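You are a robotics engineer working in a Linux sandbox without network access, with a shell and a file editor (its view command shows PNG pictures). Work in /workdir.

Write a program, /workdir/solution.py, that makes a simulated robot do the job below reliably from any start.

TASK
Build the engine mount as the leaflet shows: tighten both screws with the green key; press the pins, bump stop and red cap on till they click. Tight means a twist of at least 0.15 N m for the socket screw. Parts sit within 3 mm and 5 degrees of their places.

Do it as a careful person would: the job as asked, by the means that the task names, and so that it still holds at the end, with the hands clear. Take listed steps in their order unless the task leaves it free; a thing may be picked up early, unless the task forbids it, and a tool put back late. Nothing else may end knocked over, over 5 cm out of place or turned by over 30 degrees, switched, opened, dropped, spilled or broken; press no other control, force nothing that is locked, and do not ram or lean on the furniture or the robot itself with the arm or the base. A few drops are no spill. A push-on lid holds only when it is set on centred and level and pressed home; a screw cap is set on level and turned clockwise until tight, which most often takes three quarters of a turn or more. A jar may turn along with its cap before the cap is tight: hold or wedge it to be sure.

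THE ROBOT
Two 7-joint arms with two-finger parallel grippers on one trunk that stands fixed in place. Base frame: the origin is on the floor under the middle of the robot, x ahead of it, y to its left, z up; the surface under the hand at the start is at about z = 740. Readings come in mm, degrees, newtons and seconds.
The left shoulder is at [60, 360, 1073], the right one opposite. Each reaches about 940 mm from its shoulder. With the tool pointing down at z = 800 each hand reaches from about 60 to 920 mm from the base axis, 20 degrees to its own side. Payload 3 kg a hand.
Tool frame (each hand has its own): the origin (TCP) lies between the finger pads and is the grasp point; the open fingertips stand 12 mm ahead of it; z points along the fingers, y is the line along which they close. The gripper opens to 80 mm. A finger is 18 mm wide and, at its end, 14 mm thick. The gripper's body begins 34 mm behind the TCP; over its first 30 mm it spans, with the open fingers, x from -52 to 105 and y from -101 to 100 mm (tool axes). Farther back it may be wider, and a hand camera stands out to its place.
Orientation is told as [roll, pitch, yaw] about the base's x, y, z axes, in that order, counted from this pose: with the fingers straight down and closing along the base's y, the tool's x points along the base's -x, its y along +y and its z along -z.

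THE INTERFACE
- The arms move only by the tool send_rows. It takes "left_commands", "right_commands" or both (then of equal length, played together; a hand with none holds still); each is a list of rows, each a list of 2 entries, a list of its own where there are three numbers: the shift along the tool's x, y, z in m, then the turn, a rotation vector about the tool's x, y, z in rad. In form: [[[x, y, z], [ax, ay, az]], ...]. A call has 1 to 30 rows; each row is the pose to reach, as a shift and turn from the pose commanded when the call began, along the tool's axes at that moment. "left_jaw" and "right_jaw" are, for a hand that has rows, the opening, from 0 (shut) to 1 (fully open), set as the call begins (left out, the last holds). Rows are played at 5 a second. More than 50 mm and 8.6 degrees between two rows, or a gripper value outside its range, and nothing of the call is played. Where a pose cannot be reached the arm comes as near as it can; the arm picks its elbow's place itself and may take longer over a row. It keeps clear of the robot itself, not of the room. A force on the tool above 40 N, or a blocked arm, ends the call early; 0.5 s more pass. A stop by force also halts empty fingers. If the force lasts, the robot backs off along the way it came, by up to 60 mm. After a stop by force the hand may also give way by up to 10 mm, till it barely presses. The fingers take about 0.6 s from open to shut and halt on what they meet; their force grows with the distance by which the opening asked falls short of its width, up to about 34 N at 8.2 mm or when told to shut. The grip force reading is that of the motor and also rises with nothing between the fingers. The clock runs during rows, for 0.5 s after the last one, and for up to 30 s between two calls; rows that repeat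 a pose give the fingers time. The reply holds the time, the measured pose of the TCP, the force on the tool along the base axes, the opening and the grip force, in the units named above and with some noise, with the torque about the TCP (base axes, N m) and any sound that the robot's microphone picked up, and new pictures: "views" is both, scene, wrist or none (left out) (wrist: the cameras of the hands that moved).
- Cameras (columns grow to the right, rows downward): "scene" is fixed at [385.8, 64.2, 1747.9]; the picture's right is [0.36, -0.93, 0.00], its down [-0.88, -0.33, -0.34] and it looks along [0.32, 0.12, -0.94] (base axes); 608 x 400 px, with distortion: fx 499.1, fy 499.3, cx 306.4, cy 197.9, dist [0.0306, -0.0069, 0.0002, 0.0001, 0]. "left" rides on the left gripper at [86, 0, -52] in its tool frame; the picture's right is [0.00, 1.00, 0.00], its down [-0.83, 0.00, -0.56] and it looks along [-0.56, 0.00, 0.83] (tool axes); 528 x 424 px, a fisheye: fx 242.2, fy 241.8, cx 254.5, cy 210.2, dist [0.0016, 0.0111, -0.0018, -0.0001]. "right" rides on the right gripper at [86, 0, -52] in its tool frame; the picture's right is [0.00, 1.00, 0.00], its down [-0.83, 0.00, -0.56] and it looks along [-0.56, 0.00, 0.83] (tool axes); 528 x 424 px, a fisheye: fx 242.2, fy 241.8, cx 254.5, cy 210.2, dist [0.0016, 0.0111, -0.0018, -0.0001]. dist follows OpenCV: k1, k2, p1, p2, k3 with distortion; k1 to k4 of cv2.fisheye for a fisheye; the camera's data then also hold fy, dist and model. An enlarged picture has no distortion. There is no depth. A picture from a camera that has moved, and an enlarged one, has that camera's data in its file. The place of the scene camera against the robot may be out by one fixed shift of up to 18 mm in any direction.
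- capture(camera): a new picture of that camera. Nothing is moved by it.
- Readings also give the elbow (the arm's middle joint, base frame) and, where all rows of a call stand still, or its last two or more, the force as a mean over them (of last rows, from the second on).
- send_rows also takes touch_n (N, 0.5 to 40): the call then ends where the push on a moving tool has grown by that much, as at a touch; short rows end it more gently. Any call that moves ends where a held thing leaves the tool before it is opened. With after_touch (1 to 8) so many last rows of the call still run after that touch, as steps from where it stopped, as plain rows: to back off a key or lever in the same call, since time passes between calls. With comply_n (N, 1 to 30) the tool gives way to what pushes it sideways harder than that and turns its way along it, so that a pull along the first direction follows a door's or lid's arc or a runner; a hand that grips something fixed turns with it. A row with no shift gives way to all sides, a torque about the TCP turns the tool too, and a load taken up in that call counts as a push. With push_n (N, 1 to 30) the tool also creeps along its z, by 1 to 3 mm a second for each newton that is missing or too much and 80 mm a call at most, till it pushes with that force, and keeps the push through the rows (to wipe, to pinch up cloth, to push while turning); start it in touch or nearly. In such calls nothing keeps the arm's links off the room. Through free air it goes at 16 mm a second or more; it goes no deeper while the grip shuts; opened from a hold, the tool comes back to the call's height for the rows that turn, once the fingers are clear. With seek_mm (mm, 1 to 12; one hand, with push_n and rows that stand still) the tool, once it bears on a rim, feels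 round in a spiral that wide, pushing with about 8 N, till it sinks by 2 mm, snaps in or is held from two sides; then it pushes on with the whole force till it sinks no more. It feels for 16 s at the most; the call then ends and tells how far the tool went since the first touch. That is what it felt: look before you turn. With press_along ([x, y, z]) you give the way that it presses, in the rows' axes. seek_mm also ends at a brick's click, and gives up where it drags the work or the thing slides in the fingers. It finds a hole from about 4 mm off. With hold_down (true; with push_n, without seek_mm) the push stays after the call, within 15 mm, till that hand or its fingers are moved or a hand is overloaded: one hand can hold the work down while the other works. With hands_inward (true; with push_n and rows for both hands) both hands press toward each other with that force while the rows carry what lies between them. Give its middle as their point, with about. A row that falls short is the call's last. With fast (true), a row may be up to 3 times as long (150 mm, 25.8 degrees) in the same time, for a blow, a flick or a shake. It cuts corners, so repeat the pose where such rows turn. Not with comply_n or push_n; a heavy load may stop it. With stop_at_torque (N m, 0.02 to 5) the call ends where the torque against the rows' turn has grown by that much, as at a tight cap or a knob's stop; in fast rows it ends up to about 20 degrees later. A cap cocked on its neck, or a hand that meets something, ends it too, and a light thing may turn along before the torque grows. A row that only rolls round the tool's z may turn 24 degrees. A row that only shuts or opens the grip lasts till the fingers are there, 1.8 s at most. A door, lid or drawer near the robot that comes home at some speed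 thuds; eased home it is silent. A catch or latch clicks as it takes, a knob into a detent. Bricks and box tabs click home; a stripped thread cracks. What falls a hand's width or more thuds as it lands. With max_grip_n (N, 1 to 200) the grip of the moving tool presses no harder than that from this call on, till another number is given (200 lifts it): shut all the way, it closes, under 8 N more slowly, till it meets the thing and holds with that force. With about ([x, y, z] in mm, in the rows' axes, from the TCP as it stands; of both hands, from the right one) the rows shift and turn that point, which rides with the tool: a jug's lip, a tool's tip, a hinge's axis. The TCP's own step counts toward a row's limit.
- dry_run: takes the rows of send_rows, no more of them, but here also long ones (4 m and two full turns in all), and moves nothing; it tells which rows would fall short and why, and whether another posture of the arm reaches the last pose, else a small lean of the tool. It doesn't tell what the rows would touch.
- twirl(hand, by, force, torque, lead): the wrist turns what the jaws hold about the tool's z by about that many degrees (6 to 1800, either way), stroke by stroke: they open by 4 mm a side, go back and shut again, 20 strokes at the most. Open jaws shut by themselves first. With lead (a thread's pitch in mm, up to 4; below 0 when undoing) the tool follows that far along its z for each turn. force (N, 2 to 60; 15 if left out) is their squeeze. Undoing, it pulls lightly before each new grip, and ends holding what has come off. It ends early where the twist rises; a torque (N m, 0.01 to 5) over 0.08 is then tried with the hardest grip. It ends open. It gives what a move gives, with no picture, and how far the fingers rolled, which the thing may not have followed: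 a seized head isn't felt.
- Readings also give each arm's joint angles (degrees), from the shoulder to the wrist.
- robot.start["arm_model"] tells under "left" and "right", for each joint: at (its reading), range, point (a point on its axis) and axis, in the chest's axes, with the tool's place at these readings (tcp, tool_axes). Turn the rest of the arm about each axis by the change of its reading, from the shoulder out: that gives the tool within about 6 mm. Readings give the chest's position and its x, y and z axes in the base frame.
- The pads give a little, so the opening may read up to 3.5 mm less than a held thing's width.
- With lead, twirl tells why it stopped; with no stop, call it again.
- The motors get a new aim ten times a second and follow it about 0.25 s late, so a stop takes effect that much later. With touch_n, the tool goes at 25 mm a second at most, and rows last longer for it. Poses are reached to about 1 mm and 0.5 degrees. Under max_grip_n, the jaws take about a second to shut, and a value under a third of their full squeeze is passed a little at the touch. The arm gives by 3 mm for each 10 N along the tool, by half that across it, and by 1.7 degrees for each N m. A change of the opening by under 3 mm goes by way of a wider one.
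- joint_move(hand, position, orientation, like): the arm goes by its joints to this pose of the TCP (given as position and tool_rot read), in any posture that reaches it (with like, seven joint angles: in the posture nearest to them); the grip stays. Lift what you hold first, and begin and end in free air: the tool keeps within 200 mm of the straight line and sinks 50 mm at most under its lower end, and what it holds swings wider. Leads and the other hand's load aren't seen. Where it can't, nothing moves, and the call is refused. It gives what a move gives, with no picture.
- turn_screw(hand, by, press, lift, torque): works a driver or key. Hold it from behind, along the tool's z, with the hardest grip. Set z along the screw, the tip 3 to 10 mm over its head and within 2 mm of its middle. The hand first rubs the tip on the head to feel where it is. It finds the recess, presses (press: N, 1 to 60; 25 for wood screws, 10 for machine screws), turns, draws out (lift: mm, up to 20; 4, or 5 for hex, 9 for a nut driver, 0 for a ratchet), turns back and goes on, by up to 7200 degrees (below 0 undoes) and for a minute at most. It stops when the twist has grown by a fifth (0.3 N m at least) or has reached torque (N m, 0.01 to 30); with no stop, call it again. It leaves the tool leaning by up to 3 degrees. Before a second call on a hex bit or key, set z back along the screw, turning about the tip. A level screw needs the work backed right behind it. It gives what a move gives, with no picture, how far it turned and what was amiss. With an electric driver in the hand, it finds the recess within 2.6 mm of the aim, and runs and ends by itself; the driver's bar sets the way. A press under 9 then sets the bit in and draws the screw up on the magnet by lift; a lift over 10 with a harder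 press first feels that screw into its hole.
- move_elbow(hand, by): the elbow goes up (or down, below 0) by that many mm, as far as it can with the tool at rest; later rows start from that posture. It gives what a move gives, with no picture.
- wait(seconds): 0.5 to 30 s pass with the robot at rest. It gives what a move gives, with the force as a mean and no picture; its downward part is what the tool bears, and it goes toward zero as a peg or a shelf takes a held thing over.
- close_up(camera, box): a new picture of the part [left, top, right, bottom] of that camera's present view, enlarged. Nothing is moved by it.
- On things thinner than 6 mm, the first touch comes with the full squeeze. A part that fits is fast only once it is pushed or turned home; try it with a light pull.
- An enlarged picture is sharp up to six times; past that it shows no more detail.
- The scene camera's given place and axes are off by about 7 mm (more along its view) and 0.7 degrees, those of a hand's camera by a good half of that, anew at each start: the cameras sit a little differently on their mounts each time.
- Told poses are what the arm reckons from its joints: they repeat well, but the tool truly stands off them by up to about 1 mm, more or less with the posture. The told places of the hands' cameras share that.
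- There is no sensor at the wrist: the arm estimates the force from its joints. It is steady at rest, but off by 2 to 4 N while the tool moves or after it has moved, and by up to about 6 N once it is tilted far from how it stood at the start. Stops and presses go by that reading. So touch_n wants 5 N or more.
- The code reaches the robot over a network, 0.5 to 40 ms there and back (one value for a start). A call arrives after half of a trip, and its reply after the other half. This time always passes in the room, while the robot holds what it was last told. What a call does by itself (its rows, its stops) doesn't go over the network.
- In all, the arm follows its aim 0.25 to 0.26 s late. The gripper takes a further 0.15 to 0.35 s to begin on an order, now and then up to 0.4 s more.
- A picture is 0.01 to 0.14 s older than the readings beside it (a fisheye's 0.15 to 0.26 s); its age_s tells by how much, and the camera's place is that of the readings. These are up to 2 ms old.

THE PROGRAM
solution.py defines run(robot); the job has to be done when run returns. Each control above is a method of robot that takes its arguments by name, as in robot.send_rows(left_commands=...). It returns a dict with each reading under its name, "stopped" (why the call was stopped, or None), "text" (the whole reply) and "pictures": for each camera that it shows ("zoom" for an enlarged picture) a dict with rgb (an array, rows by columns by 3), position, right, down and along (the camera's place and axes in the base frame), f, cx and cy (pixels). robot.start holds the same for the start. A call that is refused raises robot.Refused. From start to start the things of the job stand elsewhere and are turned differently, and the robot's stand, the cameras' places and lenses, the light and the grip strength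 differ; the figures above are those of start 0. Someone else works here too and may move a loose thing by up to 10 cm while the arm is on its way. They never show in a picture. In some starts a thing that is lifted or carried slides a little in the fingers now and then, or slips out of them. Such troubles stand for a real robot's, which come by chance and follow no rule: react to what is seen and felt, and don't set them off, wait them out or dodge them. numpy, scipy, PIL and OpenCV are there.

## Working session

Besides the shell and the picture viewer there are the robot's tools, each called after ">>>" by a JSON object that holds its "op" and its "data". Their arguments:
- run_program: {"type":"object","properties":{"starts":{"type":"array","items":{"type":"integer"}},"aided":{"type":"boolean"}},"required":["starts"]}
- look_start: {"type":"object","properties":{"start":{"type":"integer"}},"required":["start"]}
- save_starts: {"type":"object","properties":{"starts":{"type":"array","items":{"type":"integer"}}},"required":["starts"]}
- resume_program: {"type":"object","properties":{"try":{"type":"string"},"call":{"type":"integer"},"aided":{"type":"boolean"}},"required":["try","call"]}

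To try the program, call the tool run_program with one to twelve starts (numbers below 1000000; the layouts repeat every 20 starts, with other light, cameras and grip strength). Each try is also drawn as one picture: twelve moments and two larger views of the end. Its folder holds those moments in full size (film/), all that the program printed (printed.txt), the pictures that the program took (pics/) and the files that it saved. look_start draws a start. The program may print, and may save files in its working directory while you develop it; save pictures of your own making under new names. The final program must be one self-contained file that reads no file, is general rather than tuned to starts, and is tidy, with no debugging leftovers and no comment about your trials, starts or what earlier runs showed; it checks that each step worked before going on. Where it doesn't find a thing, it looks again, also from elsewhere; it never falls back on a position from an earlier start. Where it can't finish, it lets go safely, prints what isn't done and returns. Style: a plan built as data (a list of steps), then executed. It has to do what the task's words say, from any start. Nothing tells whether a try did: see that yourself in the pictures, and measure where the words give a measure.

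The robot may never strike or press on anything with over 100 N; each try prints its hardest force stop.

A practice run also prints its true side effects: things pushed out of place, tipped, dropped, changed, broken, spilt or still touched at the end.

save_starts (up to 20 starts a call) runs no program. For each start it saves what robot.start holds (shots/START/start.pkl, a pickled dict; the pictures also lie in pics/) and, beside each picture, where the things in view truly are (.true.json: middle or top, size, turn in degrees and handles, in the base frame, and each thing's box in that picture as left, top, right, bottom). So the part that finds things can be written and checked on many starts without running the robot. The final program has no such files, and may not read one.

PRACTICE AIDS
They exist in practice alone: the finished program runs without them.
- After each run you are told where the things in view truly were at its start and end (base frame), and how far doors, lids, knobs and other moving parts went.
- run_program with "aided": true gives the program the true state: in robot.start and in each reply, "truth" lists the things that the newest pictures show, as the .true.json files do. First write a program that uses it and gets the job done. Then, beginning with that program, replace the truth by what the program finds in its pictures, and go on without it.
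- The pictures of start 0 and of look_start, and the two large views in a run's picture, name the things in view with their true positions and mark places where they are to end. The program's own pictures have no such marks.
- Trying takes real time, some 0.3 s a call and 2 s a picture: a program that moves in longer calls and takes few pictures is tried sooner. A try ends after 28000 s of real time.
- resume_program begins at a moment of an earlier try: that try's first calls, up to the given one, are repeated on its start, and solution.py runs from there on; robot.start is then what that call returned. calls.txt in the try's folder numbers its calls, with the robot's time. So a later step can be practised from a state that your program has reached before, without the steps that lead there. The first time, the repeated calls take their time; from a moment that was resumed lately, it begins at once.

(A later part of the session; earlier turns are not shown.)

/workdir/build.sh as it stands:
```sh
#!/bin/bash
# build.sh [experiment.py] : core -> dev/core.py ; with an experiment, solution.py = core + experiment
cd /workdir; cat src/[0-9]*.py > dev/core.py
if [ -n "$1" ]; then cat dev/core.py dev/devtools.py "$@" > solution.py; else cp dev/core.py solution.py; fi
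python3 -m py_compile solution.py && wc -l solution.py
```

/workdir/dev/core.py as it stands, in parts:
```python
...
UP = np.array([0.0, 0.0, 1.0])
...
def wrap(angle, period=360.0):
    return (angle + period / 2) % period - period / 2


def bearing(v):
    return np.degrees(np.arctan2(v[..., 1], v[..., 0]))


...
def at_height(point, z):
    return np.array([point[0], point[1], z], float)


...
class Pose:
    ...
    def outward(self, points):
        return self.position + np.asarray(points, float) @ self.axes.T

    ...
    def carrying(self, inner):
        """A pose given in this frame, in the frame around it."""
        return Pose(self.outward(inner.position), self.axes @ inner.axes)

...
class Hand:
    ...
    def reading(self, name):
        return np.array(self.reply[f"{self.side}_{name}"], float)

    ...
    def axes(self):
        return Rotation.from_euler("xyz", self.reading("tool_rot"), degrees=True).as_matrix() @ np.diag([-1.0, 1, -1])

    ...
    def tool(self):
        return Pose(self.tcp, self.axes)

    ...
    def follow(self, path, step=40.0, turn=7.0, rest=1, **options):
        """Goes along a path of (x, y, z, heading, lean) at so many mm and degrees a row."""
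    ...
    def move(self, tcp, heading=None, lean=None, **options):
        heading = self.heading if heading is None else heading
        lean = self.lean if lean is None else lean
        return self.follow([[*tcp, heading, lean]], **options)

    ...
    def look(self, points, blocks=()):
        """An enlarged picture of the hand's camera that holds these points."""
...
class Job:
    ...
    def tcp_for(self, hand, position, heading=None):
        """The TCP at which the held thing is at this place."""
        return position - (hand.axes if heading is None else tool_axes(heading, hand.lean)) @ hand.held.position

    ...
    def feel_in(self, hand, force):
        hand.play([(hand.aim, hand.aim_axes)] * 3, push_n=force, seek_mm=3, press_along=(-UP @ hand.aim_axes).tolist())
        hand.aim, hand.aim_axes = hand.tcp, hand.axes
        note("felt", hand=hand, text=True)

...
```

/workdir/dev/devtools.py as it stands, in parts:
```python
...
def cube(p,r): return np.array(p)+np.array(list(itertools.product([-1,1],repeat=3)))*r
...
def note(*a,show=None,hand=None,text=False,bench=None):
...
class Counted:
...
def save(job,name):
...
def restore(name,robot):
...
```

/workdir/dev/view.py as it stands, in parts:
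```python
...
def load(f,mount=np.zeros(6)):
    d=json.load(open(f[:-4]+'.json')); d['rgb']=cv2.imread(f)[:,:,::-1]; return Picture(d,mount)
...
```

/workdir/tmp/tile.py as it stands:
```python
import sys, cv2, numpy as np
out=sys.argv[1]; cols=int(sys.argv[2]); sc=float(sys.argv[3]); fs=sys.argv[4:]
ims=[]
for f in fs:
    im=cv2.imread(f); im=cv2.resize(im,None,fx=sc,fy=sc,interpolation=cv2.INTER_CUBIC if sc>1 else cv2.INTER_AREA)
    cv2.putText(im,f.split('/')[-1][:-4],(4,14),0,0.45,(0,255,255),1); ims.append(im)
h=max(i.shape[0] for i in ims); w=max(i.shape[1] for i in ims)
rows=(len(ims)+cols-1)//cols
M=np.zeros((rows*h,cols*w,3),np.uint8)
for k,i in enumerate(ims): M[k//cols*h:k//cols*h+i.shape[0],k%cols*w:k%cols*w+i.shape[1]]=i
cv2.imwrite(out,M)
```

>>> {"op": "resume_program", "data": {"try": "018_start2", "call": 277}}

```text
start 2: the program ran to its end; ended at 628 s after 87 calls; force stops 0; side effects: em key is still touched; picture: runs/021_start2/film.png
truly, at the start (base frame, mm): rubber ring middle [733.0, -119.0, 745.0], turned -80.0 degrees; rubber ring middle [729.0, 18.0, 745.0], turned 64.0 degrees; rubber ring middle [635.0, 195.0, 745.0], turned 79.0 degrees; rubber ring middle [662.0, 120.0, 745.0], turned -23.0 degrees; mount bush middle [767.0, 94.0, 756.0], turned -23.0 degrees; mount bush middle [821.0, 84.0, 756.0], turned -60.0 degrees; cast mount arm middle [624.0, -91.0, 756.0], turned 177.0 degrees; ribbed top plate middle [684.0, -268.0, 748.0], turned -176.0 degrees; socket screw middle [714.0, -341.0, 754.0], turned -90.0 degrees; socket screw middle [714.0, -385.0, 754.0], turned -90.0 degrees; locating pin middle [714.0, -429.0, 761.0], turned -90.0 degrees; locating pin middle [762.0, -385.0, 761.0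], turned -90.0 degrees; orange bump stop middle [762.0, -341.0, 761.0], turned -90.0 degrees; red thread cap middle [809.0, -550.0, 750.0], turned -139.0 degrees; green plug middle [770.0, 283.0, 763.0], turned 90.0 degrees; green plug middle [770.0, 337.0, 763.0], turned 90.0 degrees
truly, at the end (base frame, mm): rubber ring middle [819.0, -114.0, 765.0], turned -83.0 degrees; rubber ring middle [819.0, -204.0, 807.0], turned -117.0 degrees; rubber ring middle [819.0, -204.0, 765.0], turned 9.0 degrees; rubber ring middle [819.0, -114.0, 807.0], turned 177.0 degrees; cast mount arm middle [794.0, -159.0, 786.0], turned -90.0 degrees; ribbed top plate middle [819.0, -160.0, 821.0], turned -90.0 degrees; socket screw middle [818.0, -114.0, 822.0], turned -37.0 degrees; socket screw middle [819.0, -204.0, 822.0], turned 45.0 degrees; locating pin middle [714.0, -429.0, 761.0], turned -90.0 degrees; locating pin middle [762.0, -385.0, 761.0], turned -90.0 degrees; orange bump stop middle [762.0, -341.0, 761.0], turned -90.0 degrees; red thread cap middle [809.0, -550.0, 750.0], turned -139.0 degrees; green t-handle key middle [821.0, -203.0, 894.0], turned -20.0 degrees; mount foot middle [819.0, -159.0, 782.0], turned -90.0 degrees; engine mount leaflet middle [1054.0, -240.0, 873.0], turned -73.0 degrees; red plug middle [770.0, 447.0, 763.0], turned 90.0 degrees
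```

```bash
cd /workdir && R=runs/021_start2; cut -c1-200 $R/log.txt;  python3 tmp/tile.py tmp/a.png 6 0.5 $R/v*
```

```text
[277] choose screw 1.26 <r c230 t20 w13 tip1.8 turn0 0.89> <r c90 t20 w13 tip1.8 turn0 1.00>
[283] sight [ 818.99 -114.68  817.17] [ 0.54 -0.21  0.17] 0.64 #1
[286] bore [ 818.94 -115.4   817.17] 0.68 [ 819.26 -115.53  817.17] 0.40 #2
[289] pick screw right 230.00 20 [ 713.4  -341.11  756.  ] [-1.3  -0.55 -0.  ] 0.86 free z -0.69 #3
[292] gripped | p=[ 713.5 -341.6  772.5] F=[-1.1 -1.1  0.9] M=[ 0.07 -0.2   0.16] w=11.5 q=[  1  50   5  86 -21  60 -32] 
[297] in hand [-1.31 -0.66 -1.84] [-0.13  1.5  -0.  ] 0.78 #4
[300] lowered [ 0.34 -0.34  9.1 ] | p=[ 820.9 -113.9  844.6] F=[0.6 0.  0.9] M=[0.   0.08 0.16] w=11.5 q=[  -8   60   36   75  -43   37 -167] 
[302] lowered [0.7  0.83 8.6 ] | p=[ 821.5 -113.6  844.1] F=[ 0.7  0.7 -0.6] M=[ 0.05  0.06 -0.03] w=11.5 q=[  -8   61   35   75  -43   37 -167] stopped in row 4 (right hand): the force on the tool ch
[303] turned 365 [0.45 0.34 7.29] | p=[ 821.5 -114.7  842.8] F=[ 0.  -0.1 -0.5] M=[0.16 0.03 0.02] w=11.5 q=[  -2   58   28   75  -43   37 -144] 
[304] pull 5.40 | p=[ 821.2 -114.6  848.2] F=[ 1.4  0.  -2.7] M=[0.16 0.05 0.03] w=11.5 q=[  -2   57   28   75  -43   37 -144] 
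[306] turned 345 [-0.1   0.2   6.78] | p=[ 820.9 -115.4  842.3] F=[-0.1  0.  -0.1] M=[ 0.17 -0.08  0.08] w=11.5 q=[   5   57   21   72  -43   42 -122] 
[307] pull 6.00 | p=[ 821.1 -115.2  848.3] F=[ 0.2 -0.1 -1.5] M=[ 0.11 -0.05 -0.03] w=11.5 q=[   5   56   21   72  -42   42 -122] 
[309] turned 325 [-0.01  0.78  6.5 ] | p=[ 821.  -115.5  842. ] F=[-1.8 -0.4 -1. ] M=[ 0.12 -0.18  0.15] w=11.5 q=[  10   59   16   66  -39   50 -104] 
[310] pull 6.20 | p=[ 821.2 -116.1  848.2] F=[-0.3  0.2 -1.2] M=[ 0.09 -0.02  0.1 ] w=11.5 q=[  10   58   16   66  -39   51 -104] 
[312] turned 305 [-0.53  0.24  6.1 ] | p=[ 820.1 -116.6  841.6] F=[-0.1  0.5 -0.6] M=[ 0.08 -0.04  0.06] w=11.5 q=[ 14  63  13  56 -35  61 -88] 
[313] pull 6.50 | p=[ 820.3 -116.4  848.1] F=[-0.3  0.2 -0.8] M=[-0.02 -0.02 -0.01] w=11.5 q=[ 14  62  13  56 -35  61 -88] 
[315] turned 285 [-0.67  0.28  6.99] | p=[ 819.5 -116.9  842.5] F=[1.1 1.2 1.1] M=[0.05 0.24 0.04] w=11.5 q=[ 19  74  10  34 -30  77 -75] 
[316] pull 6.00 | p=[ 819.9 -117.   848.5] F=[-0.4  0.5 -0.7] M=[ 0.05 -0.01 -0.08] w=11.5 q=[ 19  73  10  35 -30  77 -76] 
[320] screw [ 818.82 -115.31  824.17] 0.85 -7.91 0.43 #5
[320] choose screw 1.26 <r c230 t20 w13 tip1.8 turn0 0.89> <r c290 t20 w13 tip1.8 turn0 1.00>
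[326] sight [ 820.2  -204.63  818.35] [ 1.74 -0.16  1.35] 0.53 #6
[329] bore [ 818.62 -205.5   818.35] 0.78 [ 818.15 -205.03  818.35] 0.87 #7
[332] pick screw right 230.00 20 [ 713.44 -384.8   756.  ] [-1.19 -0.36 -0.  ] 0.91 free z -0.35 #8
[335] gripped | p=[ 713.8 -385.7  772.2] F=[-0.7 -0.8 -0.1] M=[-0.06 -0.04  0.13] w=11.9 q=[  1  50   1  88 -18  58 -37] 
[340] in hand [-1.24 -0.57 -1.91] [-0.59  1.52  0.  ] 0.75 #9
[343] lowered [ 0.1  -0.64  8.84] | p=[ 821.8 -204.3  845.2] F=[-0.7 -2.1 -0.2] M=[ 0.2  -0.01  0.19] w=11.9 q=[ -17   56   35   83  -39   32 -174] 
[345] lowered [-0.16 -0.45  3.44] | p=[ 819.5 -204.5  839.8] F=[-0.1 -1.  -0.7] M=[0.21 0.02 0.16] w=11.9 q=[ -17   57   35   84  -40   32 -174] stopped in row 4 (right hand): the force on the tool ch
[346] turned 365 [-0.29 -0.19  3.24] | p=[ 819.6 -204.7  839.6] F=[-0.3 -0.4  4.1] M=[-0.04  0.11  0.21] w=11.9 q=[  -9   53   25   84  -40   31 -149] 
[347] pull 0.10 | p=[ 819.6 -204.7  839.7] F=[  0.6   1.6 -10.6] M=[-0.13 -0.06  0.11] w=11.9 q=[  -9   53   25   84  -40   31 -149] 
[351] screw [ 820.56 -204.5   825.35] 0.53 15.25 0.36 #10
[356] pick key right 180.26 -20 [ 856.63 -379.95  744.  ] [-0.75 -0.03 -0.  ] 0.53 free z -0.43 #11
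[359] gripped | p=[ 856.9 -380.6  831.3] F=[ 0.9 -1.2 -0.3] M=[0.26 0.15 0.15] w=69.5 q=[-3 54  2 78 -2 28 -1] 
[364] in hand [ 0.93  2.42 -0.52] [ 0.05 -2.35  0.17] 0.83 #12
```

View /workdir/tmp/a.png

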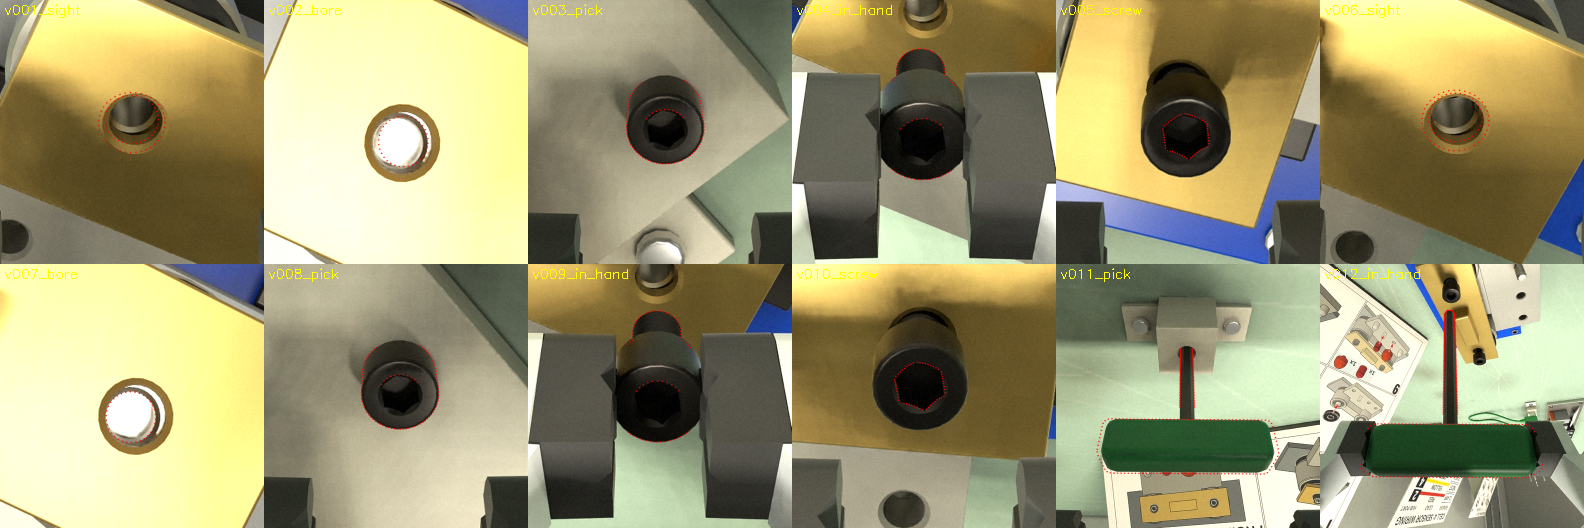

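```bash
cd /workdir
cat > dev/e13.py <<'E'
def about(job,h,point,headings,**kw):
    return h.follow([[*job.tcp_for(h,point,c),c,h.lean] for c in headings],**kw)
def run(robot):
    job=restore('/workdir/runs/021_start2/key.pkl',Counted(robot))
    h=job.hands['right']; screw=job.fitted[-1]
    top=np.array([819.0,-204.6,832.2])
    up=np.degrees(np.arctan2(h.held.axes[0,2],-h.held.axes[2,2])); note('upright',up,h.held.position)
    h.move(h.aim,lean=up)
    tipz=lambda: h.tool.outward(h.held.position)-top
    def pic(tag):
        p=h.look(cube(top+2*UP,11)); p.blocks=[]; note(tag,tipz(),show=(p,key_shape,h.tool.carrying(h.held)),hand=h)
    c=h.heading+wrap(screw.pose.yaw-(h.tool.carrying(h.held).yaw+90),60); note('c',c)
    about(job,h,top+3*UP,[c],rest=2); pic('above')
    end=c-120-6
    for k in range(6):
        h.move(job.tcp_for(h,top-7*UP,c),step=2,touch_n=7); pic('down') if k<2 else note('down',tipz(),hand=h)
        if tipz()[2]>-2:
            job.feel_in(h,8); pic('felt')
        tip=top+tipz()
        about(job,h,tip-1.5*UP,np.linspace(c,end,13),stop_at_torque=0.4,rest=2); pic('turned') if k<2 else note('turned',tipz(),hand=h)
        about(job,h,tip+8*UP,[end+3],step=4)
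        c=end+126
        about(job,h,tip+8*UP,np.linspace(end,c,13),turn=8); 
        about(job,h,at_height(tip,top[2]+1.5),[c]); note('back',tipz(),hand=h)
    save(job,'key.pkl')
E
./build.sh dev/e13.py
```

```text
1329 solution.py
```

>>> {"op": "resume_program", "data": {"try": "021_start2", "call": 364}}

```text
start 2: the program ran to its end; ended at 709 s after 37 calls; force stops 0; side effects: em key is still touched; picture: runs/022_start2/film.png
truly, at the start (base frame, mm): rubber ring middle [733.0, -119.0, 745.0], turned -80.0 degrees; rubber ring middle [729.0, 18.0, 745.0], turned 64.0 degrees; rubber ring middle [635.0, 195.0, 745.0], turned 79.0 degrees; rubber ring middle [662.0, 120.0, 745.0], turned -23.0 degrees; mount bush middle [767.0, 94.0, 756.0], turned -23.0 degrees; mount bush middle [821.0, 84.0, 756.0], turned -60.0 degrees; cast mount arm middle [624.0, -91.0, 756.0], turned 177.0 degrees; ribbed top plate middle [684.0, -268.0, 748.0], turned -176.0 degrees; socket screw middle [714.0, -341.0, 754.0], turned -90.0 degrees; socket screw middle [714.0, -385.0, 754.0], turned -90.0 degrees; locating pin middle [714.0, -429.0, 761.0], turned -90.0 degrees; locating pin middle [762.0, -385.0, 761.0], turned -90.0 degrees; orange bump stop middle [762.0, -341.0, 761.0], turned -90.0 degrees; red thread cap middle [809.0, -550.0, 750.0], turned -139.0 degrees; green plug middle [770.0, 283.0, 763.0], turned 90.0 degrees; green plug middle [770.0, 337.0, 763.0], turned 90.0 degrees
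truly, at the end (base frame, mm): rubber ring middle [819.0, -114.0, 765.0], turned -83.0 degrees; rubber ring middle [819.0, -204.0, 807.0], turned -117.0 degrees; rubber ring middle [818.0, -204.0, 765.0], turned 9.0 degrees; rubber ring middle [819.0, -114.0, 807.0], turned 177.0 degrees; cast mount arm middle [794.0, -159.0, 786.0], turned -90.0 degrees; ribbed top plate middle [819.0, -160.0, 821.0], turned -90.0 degrees; socket screw middle [818.0, -114.0, 822.0], turned -37.0 degrees; socket screw middle [818.0, -204.0, 819.0], turned 46.0 degrees; locating pin middle [714.0, -429.0, 761.0], turned -90.0 degrees; locating pin middle [762.0, -385.0, 761.0], turned -90.0 degrees; orange bump stop middle [762.0, -341.0, 761.0], turned -90.0 degrees; red thread cap middle [809.0, -550.0, 750.0], turned -139.0 degrees; green t-handle key middle [819.0, -202.0, 882.0], turned -45.0 degrees; mount foot middle [818.0, -159.0, 782.0], turned -90.0 degrees; engine mount leaflet middle [1054.0, -240.0, 873.0], turned -73.0 degrees; red plug middle [770.0, 447.0, 763.0], turned 90.0 degrees
```

```bash
cd /workdir && R=runs/022_start2; cut -c1-260 $R/log.txt;  python3 tmp/tile.py tmp/a.png 5 0.6 $R/v*
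```

```text
[364] upright -17.55 [27.76  0.53 83.47]
[365] c 225.10
[367] above [0.37 0.3  3.65] #1 | p=[ 820.4 -203.6  923.8] F=[ 0.6 -0.5 -1.2] M=[0.08 0.   0.14] w=69.5 q=[ -4  44  18  81  -3  42 -36] 
[369] down [ 0.26  0.2  -6.15] #2 | p=[ 820.6 -204.   914. ] F=[-0.7  0.8  0.9] M=[0.29 0.18 0.11] w=69.5 q=[ -4  45  18  81  -3  41 -36] 
[371] turned [-0.04 -1.22 -6.36] #3 | p=[ 818.8 -206.3  913.8] F=[-1.5 -0.9  2.6] M=[-0.31 -0.05  0.08] w=69.5 q=[ 28  57 -23  58   1  70  95] 
[374] back [0.97 0.   2.05] | p=[ 820.9 -203.8  922.2] F=[ 1.6 -0.7 -2.4] M=[0.3  0.13 0.02] w=69.5 q=[ -3  44  17  81  -2  41 -36] 
[376] down [ 0.37  0.6  -6.55] #4 | p=[ 820.4 -203.3  913.6] F=[-0.7 -0.4  0. ] M=[ 0.13 -0.06  0.06] w=69.5 q=[ -3  45  17  82  -2  40 -36] 
[378] turned [-0.24 -0.32 -6.66] #5 | p=[ 818.6 -205.4  913.5] F=[-1.5 -3.1  3.3] M=[-0.13 -0.01  0.05] w=69.5 q=[ 29  57 -24  57   2  70  95] 
[381] back [0.47 0.42 1.95] | p=[ 820.5 -203.7  922.1] F=[ 0.4  0.3 -1.7] M=[0.12 0.07 0.07] w=69.5 q=[ -2  44  16  81  -1  41 -36] 
[382] down [-0.13  0.21 -6.85] | p=[ 820.  -203.8  913.3] F=[ 0.1 -1.  -1.7] M=[0.18 0.02 0.17] w=69.5 q=[ -2  45  16  82  -1  40 -36] 
[383] turned [-0.1  -0.76 -6.96] | p=[ 818.5 -206.2  913.2] F=[ 0.4 -0.6  2.5] M=[-0.11  0.01  0.04] w=69.5 q=[ 29  57 -24  58   3  69  94] 
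[386] back [0.67 0.41 1.85] | p=[ 820.7 -203.5  922. ] F=[ 0.5 -1.6 -1.5] M=[ 0.34  0.11 -0.02] w=69.5 q=[ -2  44  16  81  -1  41 -36] 
[387] down [-0.13  0.21 -7.05] | p=[ 819.9 -203.7  913.1] F=[-1.4 -0.7  0.6] M=[ 0.18 -0.03 -0.05] w=69.5 q=[ -2  45  15  82  -1  40 -36] stopped in row 6 (right hand): the force on the tool changed by as much
[388] turned [-0.19 -0.57 -7.36] | p=[ 818.4 -206.   912.8] F=[ 1.4 -1.3  3.8] M=[-0.15 -0.12  0.11] w=69.5 q=[ 29  57 -25  58   3  69  95] 
[391] back [-0.44  0.82  1.25] | p=[ 819.9 -203.4  921.4] F=[-0.1  0.2 -1.3] M=[ 0.07 -0.02 -0.1 ] w=69.5 q=[ -1  44  15  82   0  41 -36] 
[392] down [-0.25  0.21 -7.35] | p=[ 820.2 -203.9  912.8] F=[ 1.4 -0.2  0.2] M=[-0.01  0.05  0.08] w=69.5 q=[ -1  45  15  82   0  40 -37] 
[393] turned [-0.12 -0.42 -7.56] | p=[ 818.4 -205.4  912.6] F=[ 1.6 -2.2  2.5] M=[ 0.06  0.17 -0.01] w=69.5 q=[ 30  58 -26  58   4  69  95] 
[396] back [0.28 0.63 1.64] | p=[ 820.1 -203.5  921.8] F=[-0.1 -0.2 -0.9] M=[ 0.13 -0.06 -0.04] w=69.5 q=[ -1  44  15  82   0  41 -37] 
[397] down [-0.05  0.51 -7.25] | p=[ 820.2 -203.4  912.9] F=[-0.1  0.1 -1.5] M=[ 0.02 -0.05 -0.02] w=69.5 q=[ -1  45  14  82   0  40 -37] 
[398] turned [-0.22 -0.62 -8.06] | p=[ 818.3 -205.6  912.1] F=[ 0.4 -4.3  3.1] M=[ 0.04 -0.11  0.04] w=69.5 q=[ 30  58 -26  58   4  69  95] 
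[401] back [-0.23  1.63  1.55] | p=[ 820.  -202.7  921.7] F=[ 0.2 -1.1 -1.7] M=[ 0.15  0.08 -0.03] w=69.5 q=[  0  44  13  82   2  41 -38] 
```

View /workdir/tmp/a.png

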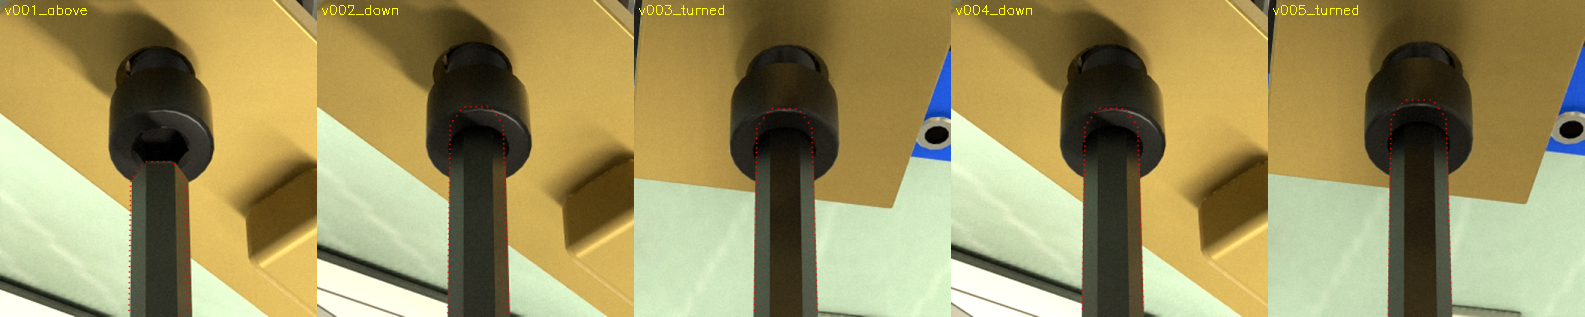

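```bash
cd /workdir && cat > dev/e14.py <<'E'
def about(job,h,point,headings,**kw):
    return h.follow([[*job.tcp_for(h,point,c),c,h.lean] for c in headings],**kw)
def run(robot):
    job=restore('/workdir/runs/022_start2/key.pkl',Counted(robot))
    h=job.hands['right']
    top=np.array([819.0,-204.6,832.2])
    tipz=lambda: h.tool.outward(h.held.position)-top
    c=h.heading; end=c-126; z=-8
    for k in range(16):
        h.move(job.tcp_for(h,top+(z-0.5)*UP,c),step=4,touch_n=7); z0=tipz()[2]
        stopped=about(job,h,top+(z0-1.2)*UP,np.linspace(c,end,13),stop_at_torque=0.35,rest=1); z=tipz()[2]
        note('turned',k,z0,tipz(),h.heading,h.reading('moment'),h.reply['stopped'])
        if stopped: break
        tip=top+z*UP
        h.follow([[*job.tcp_for(h,tip+dz*UP,cc),cc,h.lean] for dz,cc in [(0,end+3),(8,end+3),*((8,cc) for cc in np.linspace(end+3,c,8))]],step=6,turn=8)
    save(job,'key.pkl')
    for k in range(3):
        h.reply=robot.wait(seconds=1); note('wait',bearing(h.axes[:,0]),h.heading,hand=h)
    for k in range(10):
        about(job,h,top+(z-1)*UP,[h.heading-2],rest=3); note('more',h.heading,bearing(h.axes[:,0])%360,hand=h)
        p=h.look(cube(top-6*UP,11)); p.blocks=[]; 
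        if k%3==0: note('pic',show=(p,key_shape,h.tool.carrying(h.held)))
E
./build.sh dev/e14.py
```

```text
1326 solution.py
```

>>> {"op": "resume_program", "data": {"try": "022_start2", "call": 401}}

```text
start 2: the program ran to its end; ended at 825 s after 52 calls; force stops 0; side effects: em key is still touched; picture: runs/023_start2/film.png
truly, at the start (base frame, mm): rubber ring middle [733.0, -119.0, 745.0], turned -80.0 degrees; rubber ring middle [729.0, 18.0, 745.0], turned 64.0 degrees; rubber ring middle [635.0, 195.0, 745.0], turned 79.0 degrees; rubber ring middle [662.0, 120.0, 745.0], turned -23.0 degrees; mount bush middle [767.0, 94.0, 756.0], turned -23.0 degrees; mount bush middle [821.0, 84.0, 756.0], turned -60.0 degrees; cast mount arm middle [624.0, -91.0, 756.0], turned 177.0 degrees; ribbed top plate middle [684.0, -268.0, 748.0], turned -176.0 degrees; socket screw middle [714.0, -341.0, 754.0], turned -90.0 degrees; socket screw middle [714.0, -385.0, 754.0], turned -90.0 degrees; locating pin middle [714.0, -429.0, 761.0], turned -90.0 degrees; locating pin middle [762.0, -385.0, 761.0], turned -90.0 degrees; orange bump stop middle [762.0, -341.0, 761.0], turned -90.0 degrees; red thread cap middle [809.0, -550.0, 750.0], turned -139.0 degrees; green plug middle [770.0, 283.0, 763.0], turned 90.0 degrees; green plug middle [770.0, 337.0, 763.0], turned 90.0 degrees
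truly, at the end (base frame, mm): rubber ring middle [819.0, -114.0, 765.0], turned -83.0 degrees; rubber ring middle [818.0, -204.0, 807.0], turned -117.0 degrees; rubber ring middle [819.0, -114.0, 807.0], turned 177.0 degrees; cast mount arm middle [794.0, -159.0, 786.0], turned -91.0 degrees; ribbed top plate middle [819.0, -160.0, 821.0], turned -91.0 degrees; socket screw middle [818.0, -114.0, 822.0], turned -38.0 degrees; socket screw middle [818.0, -204.0, 815.0], turned -15.0 degrees; locating pin middle [714.0, -429.0, 761.0], turned -90.0 degrees; locating pin middle [762.0, -385.0, 761.0], turned -90.0 degrees; orange bump stop middle [762.0, -341.0, 761.0], turned -90.0 degrees; red thread cap middle [809.0, -550.0, 750.0], turned -139.0 degrees; green t-handle key middle [818.0, -204.0, 868.0], turned -115.0 degrees; mount foot middle [818.0, -159.0, 782.0], turned -90.0 degrees; engine mount leaflet middle [1054.0, -240.0, 873.0], turned -73.0 degrees; red plug middle [770.0, 447.0, 763.0], turned 90.0 degrees; red plug middle [770.0, 393.0, 763.0], turned 90.0 degrees
```

```bash
cd /workdir && R=runs/023_start2; cut -c1-300 $R/log.txt;  python3 tmp/tile.py tmp/a.png 5 0.6 $R/v*
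```

```text
[403] turned 0 -8.35 [-0.28 -0.49 -8.45] 99.10 [-0.13 -0.07  0.1 ] None
[406] turned 1 -8.55 [-0.29 -0.47 -8.96] 99.10 [-0.01 -0.11  0.02] None
[409] turned 2 -8.95 [-0.51 -0.72 -9.36] 99.10 [-0.27  0.11 -0.04] None
[412] turned 3 -9.45 [-0.51 -0.75 -9.76] 99.10 [-0.15  0.06  0.  ] None
[415] turned 4 -9.85 [-0.75 -0.48 -9.96] 99.10 [-0.02  0.11  0.06] None
[418] turned 5 -10.35 [ -0.64  -0.67 -10.45] 99.10 [-0.12  0.11  0.  ] None
[421] turned 6 -10.65 [ -0.99  -1.   -10.96] 99.10 [-0.1  -0.14 -0.07] None
[424] turned 7 -10.65 [ -0.85  -0.56 -11.05] 99.10 [-0.15  0.14  0.06] None
[427] turned 8 -11.15 [ -1.3   -0.56 -11.46] 99.10 [-0.27  0.04  0.04] None
[430] turned 9 -11.24 [ -0.31  -0.56 -11.45] 174.00 [ 0.22 -0.06  0.08] stopped in row 9 (right hand): the torque grew by the amount asked; the commanded pose is now the measured one
[430] wait 174.10 174.00 | p=[ 819.7 -205.6  908.6] F=[ 0.5 -1.  -2. ] M=[ 0.25 -0.08  0.1 ] w=69.8 q=[ 25  44 -16  84   8  36  15] 
[430] wait 174.10 174.00 | p=[ 819.6 -205.6  908.6] F=[ 0.3 -0.9 -1.8] M=[ 0.24 -0.11  0.11] w=69.8 q=[ 25  44 -16  84   8  36  15] 
[430] wait 174.10 174.00 | p=[ 819.7 -205.6  908.6] F=[ 0.3 -1.1 -1.7] M=[ 0.24 -0.1   0.11] w=69.8 q=[ 25  44 -16  84   8  36  15] 
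[431] more 172.00 172.30 | p=[ 819.6 -205.   908.5] F=[-0.8 -1.7  2.2] M=[-0.03  0.1   0.29] w=69.8 q=[ 26  44 -17  84   7  37  18] 
[432] pic #1
[433] more 170.00 170.70 | p=[ 819.5 -205.   908.6] F=[-4.3 -0.4  3.9] M=[-0.14 -0.05  0.45] w=69.8 q=[ 26  45 -17  84   7  37  20] 
[435] more 168.00 168.70 | p=[ 819.2 -204.8  908.5] F=[-2.8 -2.7  3.6] M=[-0.01 -0.16  0.47] w=69.8 q=[ 27  45 -18  84   7  37  22] 
[437] more 166.00 166.90 | p=[ 819.2 -204.9  908.5] F=[-4.  -1.6  4.6] M=[0.03 0.06 0.38] w=69.8 q=[ 28  45 -19  84   7  37  24] 
[438] pic #2
[439] more 164.00 164.90 | p=[ 819.6 -204.9  908.6] F=[-2.9 -1.2 -0.1] M=[-0.03 -0.13  0.46] w=69.8 q=[ 28  45 -20  83   7  38  26] 
[441] more 162.00 162.70 | p=[ 819.2 -204.8  908.5] F=[-2.8 -1.9  2.4] M=[-0.17 -0.1   0.48] w=69.8 q=[ 29  46 -20  83   7  39  28] 
[443] more 160.00 161.20 | p=[ 819.3 -204.9  908.5] F=[-5.  -3.   2.4] M=[0.22 0.14 0.52] w=69.8 q=[ 29  46 -21  82   7  39  30] 
[444] pic #3
[445] more 158.00 158.90 | p=[ 819.1 -205.   908.5] F=[-4.  -2.7  2.9] M=[-0.16 -0.04  0.6 ] w=69.8 q=[ 30  46 -22  82   7  40  33] 
[447] more 156.00 156.80 | p=[ 819.  -205.   908.5] F=[-2.4 -2.5  2.5] M=[0.2  0.21 0.59] w=69.8 q=[ 30  46 -22  82   7  40  35] 
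[449] more 154.00 155.00 | p=[ 819.4 -205.   908.5] F=[-4.2 -1.4  1.7] M=[0.09 0.09 0.54] w=69.8 q=[ 31  47 -23  81   7  41  37] 
[450] pic #4
```

```bash
cd /workdir
git init -q 2>/dev/null; cat > .gitignore <<'E'
runs/
shots/
tmp/
start*/
__pycache__/
E
git add -A >/dev/null 2>&1; git -c user.name=me -c user.email=me@x commit -qm "before rewrite" && echo ok
cat > dev/m5.py <<'E'
from view import *
j=pickle.load(open('/workdir/runs/018_start2/state9.pkl','rb'))[0]
mount=j[2]['hands']['right'][2]['mount']; cp=j[2]['hands']['right'][2]['camera_place']
import os
def zooms(run): return sorted(glob.glob(f'/workdir/runs/{run}/pics/*_zoom.png'))
# key handle: pictures of the key in its stand and in the hand
for f in zooms('021_start2')[-2:]+zooms('015_start2')[:2]:
    p=load(f,mount); print(f,p.position,p.data['f'])
E
cd dev; python3 m5.py; cd ..; python3 tmp/tile.py tmp/a.png 2 1.4 $(ls runs/021_start2/pics/*zoom.png | tail -2)
```

```text
/workdir/runs/021_start2/pics/398_zoom.png [ 759.24 -383.03  889.48] 542.6
/workdir/runs/021_start2/pics/406_zoom.png [ 789.05 -298.77  950.47] 424.0
/workdir/runs/015_start2/pics/349_zoom.png [ 842.7  -265.31  954.26] 1697.4
/workdir/runs/015_start2/pics/353_zoom.png [ 759.85 -385.03  887.67] 541.5bash: git: command not found
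```

View /workdir/tmp/a.png

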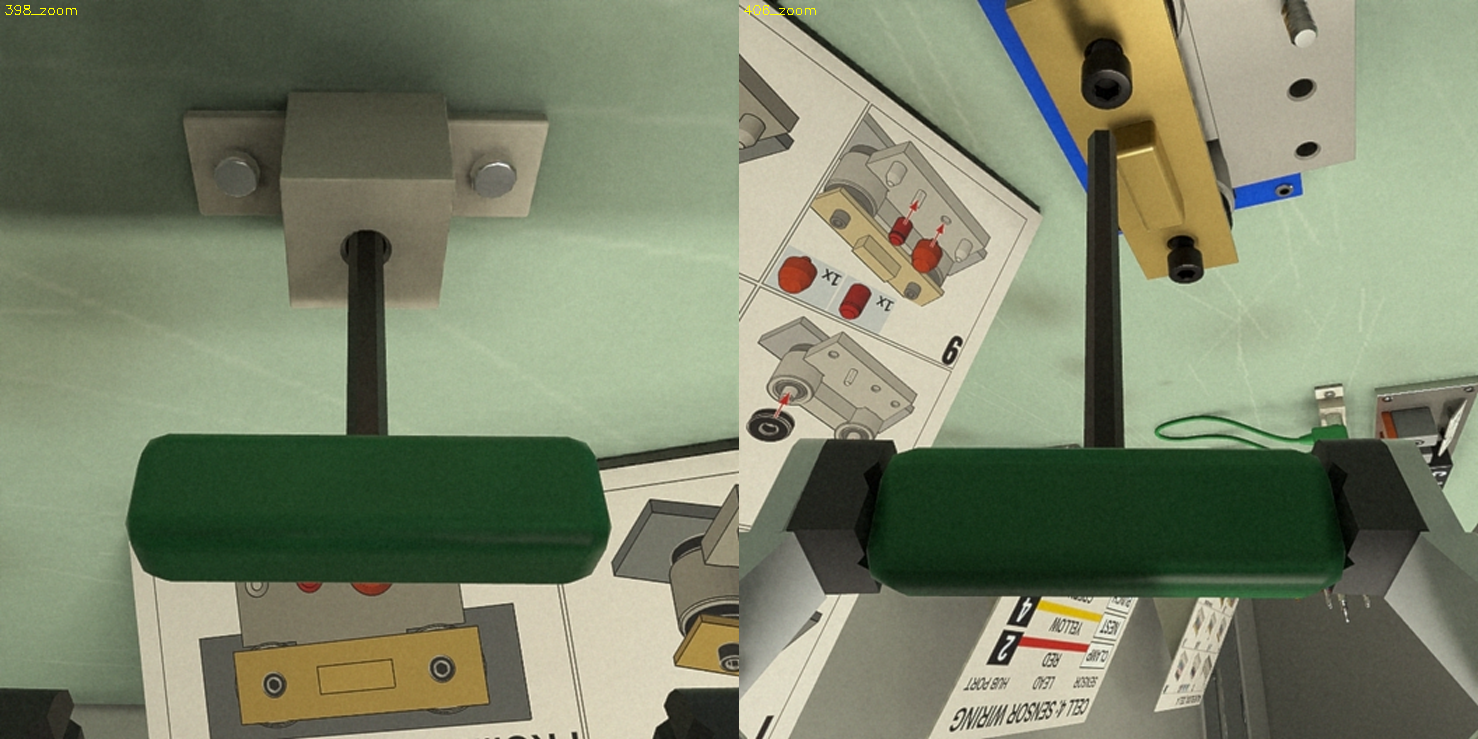

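```bash
cd /workdir && wc -l src/*.py dev/devtools.py && cat build.sh
```

```text
  159 src/10_geometry.py
  221 src/20_pictures.py
  214 src/30_shapes.py
  123 src/40_hand.py
   86 src/45_plan.py
  100 src/50_survey.py
  317 src/60_job.py
   84 dev/devtools.py
 1304 total
#!/bin/bash
# build.sh [experiment.py] : core -> dev/core.py ; with an experiment, solution.py = core + experiment
cd /workdir; cat src/[0-9]*.py > dev/core.py
if [ -n "$1" ]; then cat dev/core.py dev/devtools.py "$@" > solution.py; else cp dev/core.py solution.py; fi
python3 -m py_compile solution.py && wc -l solution.py
```

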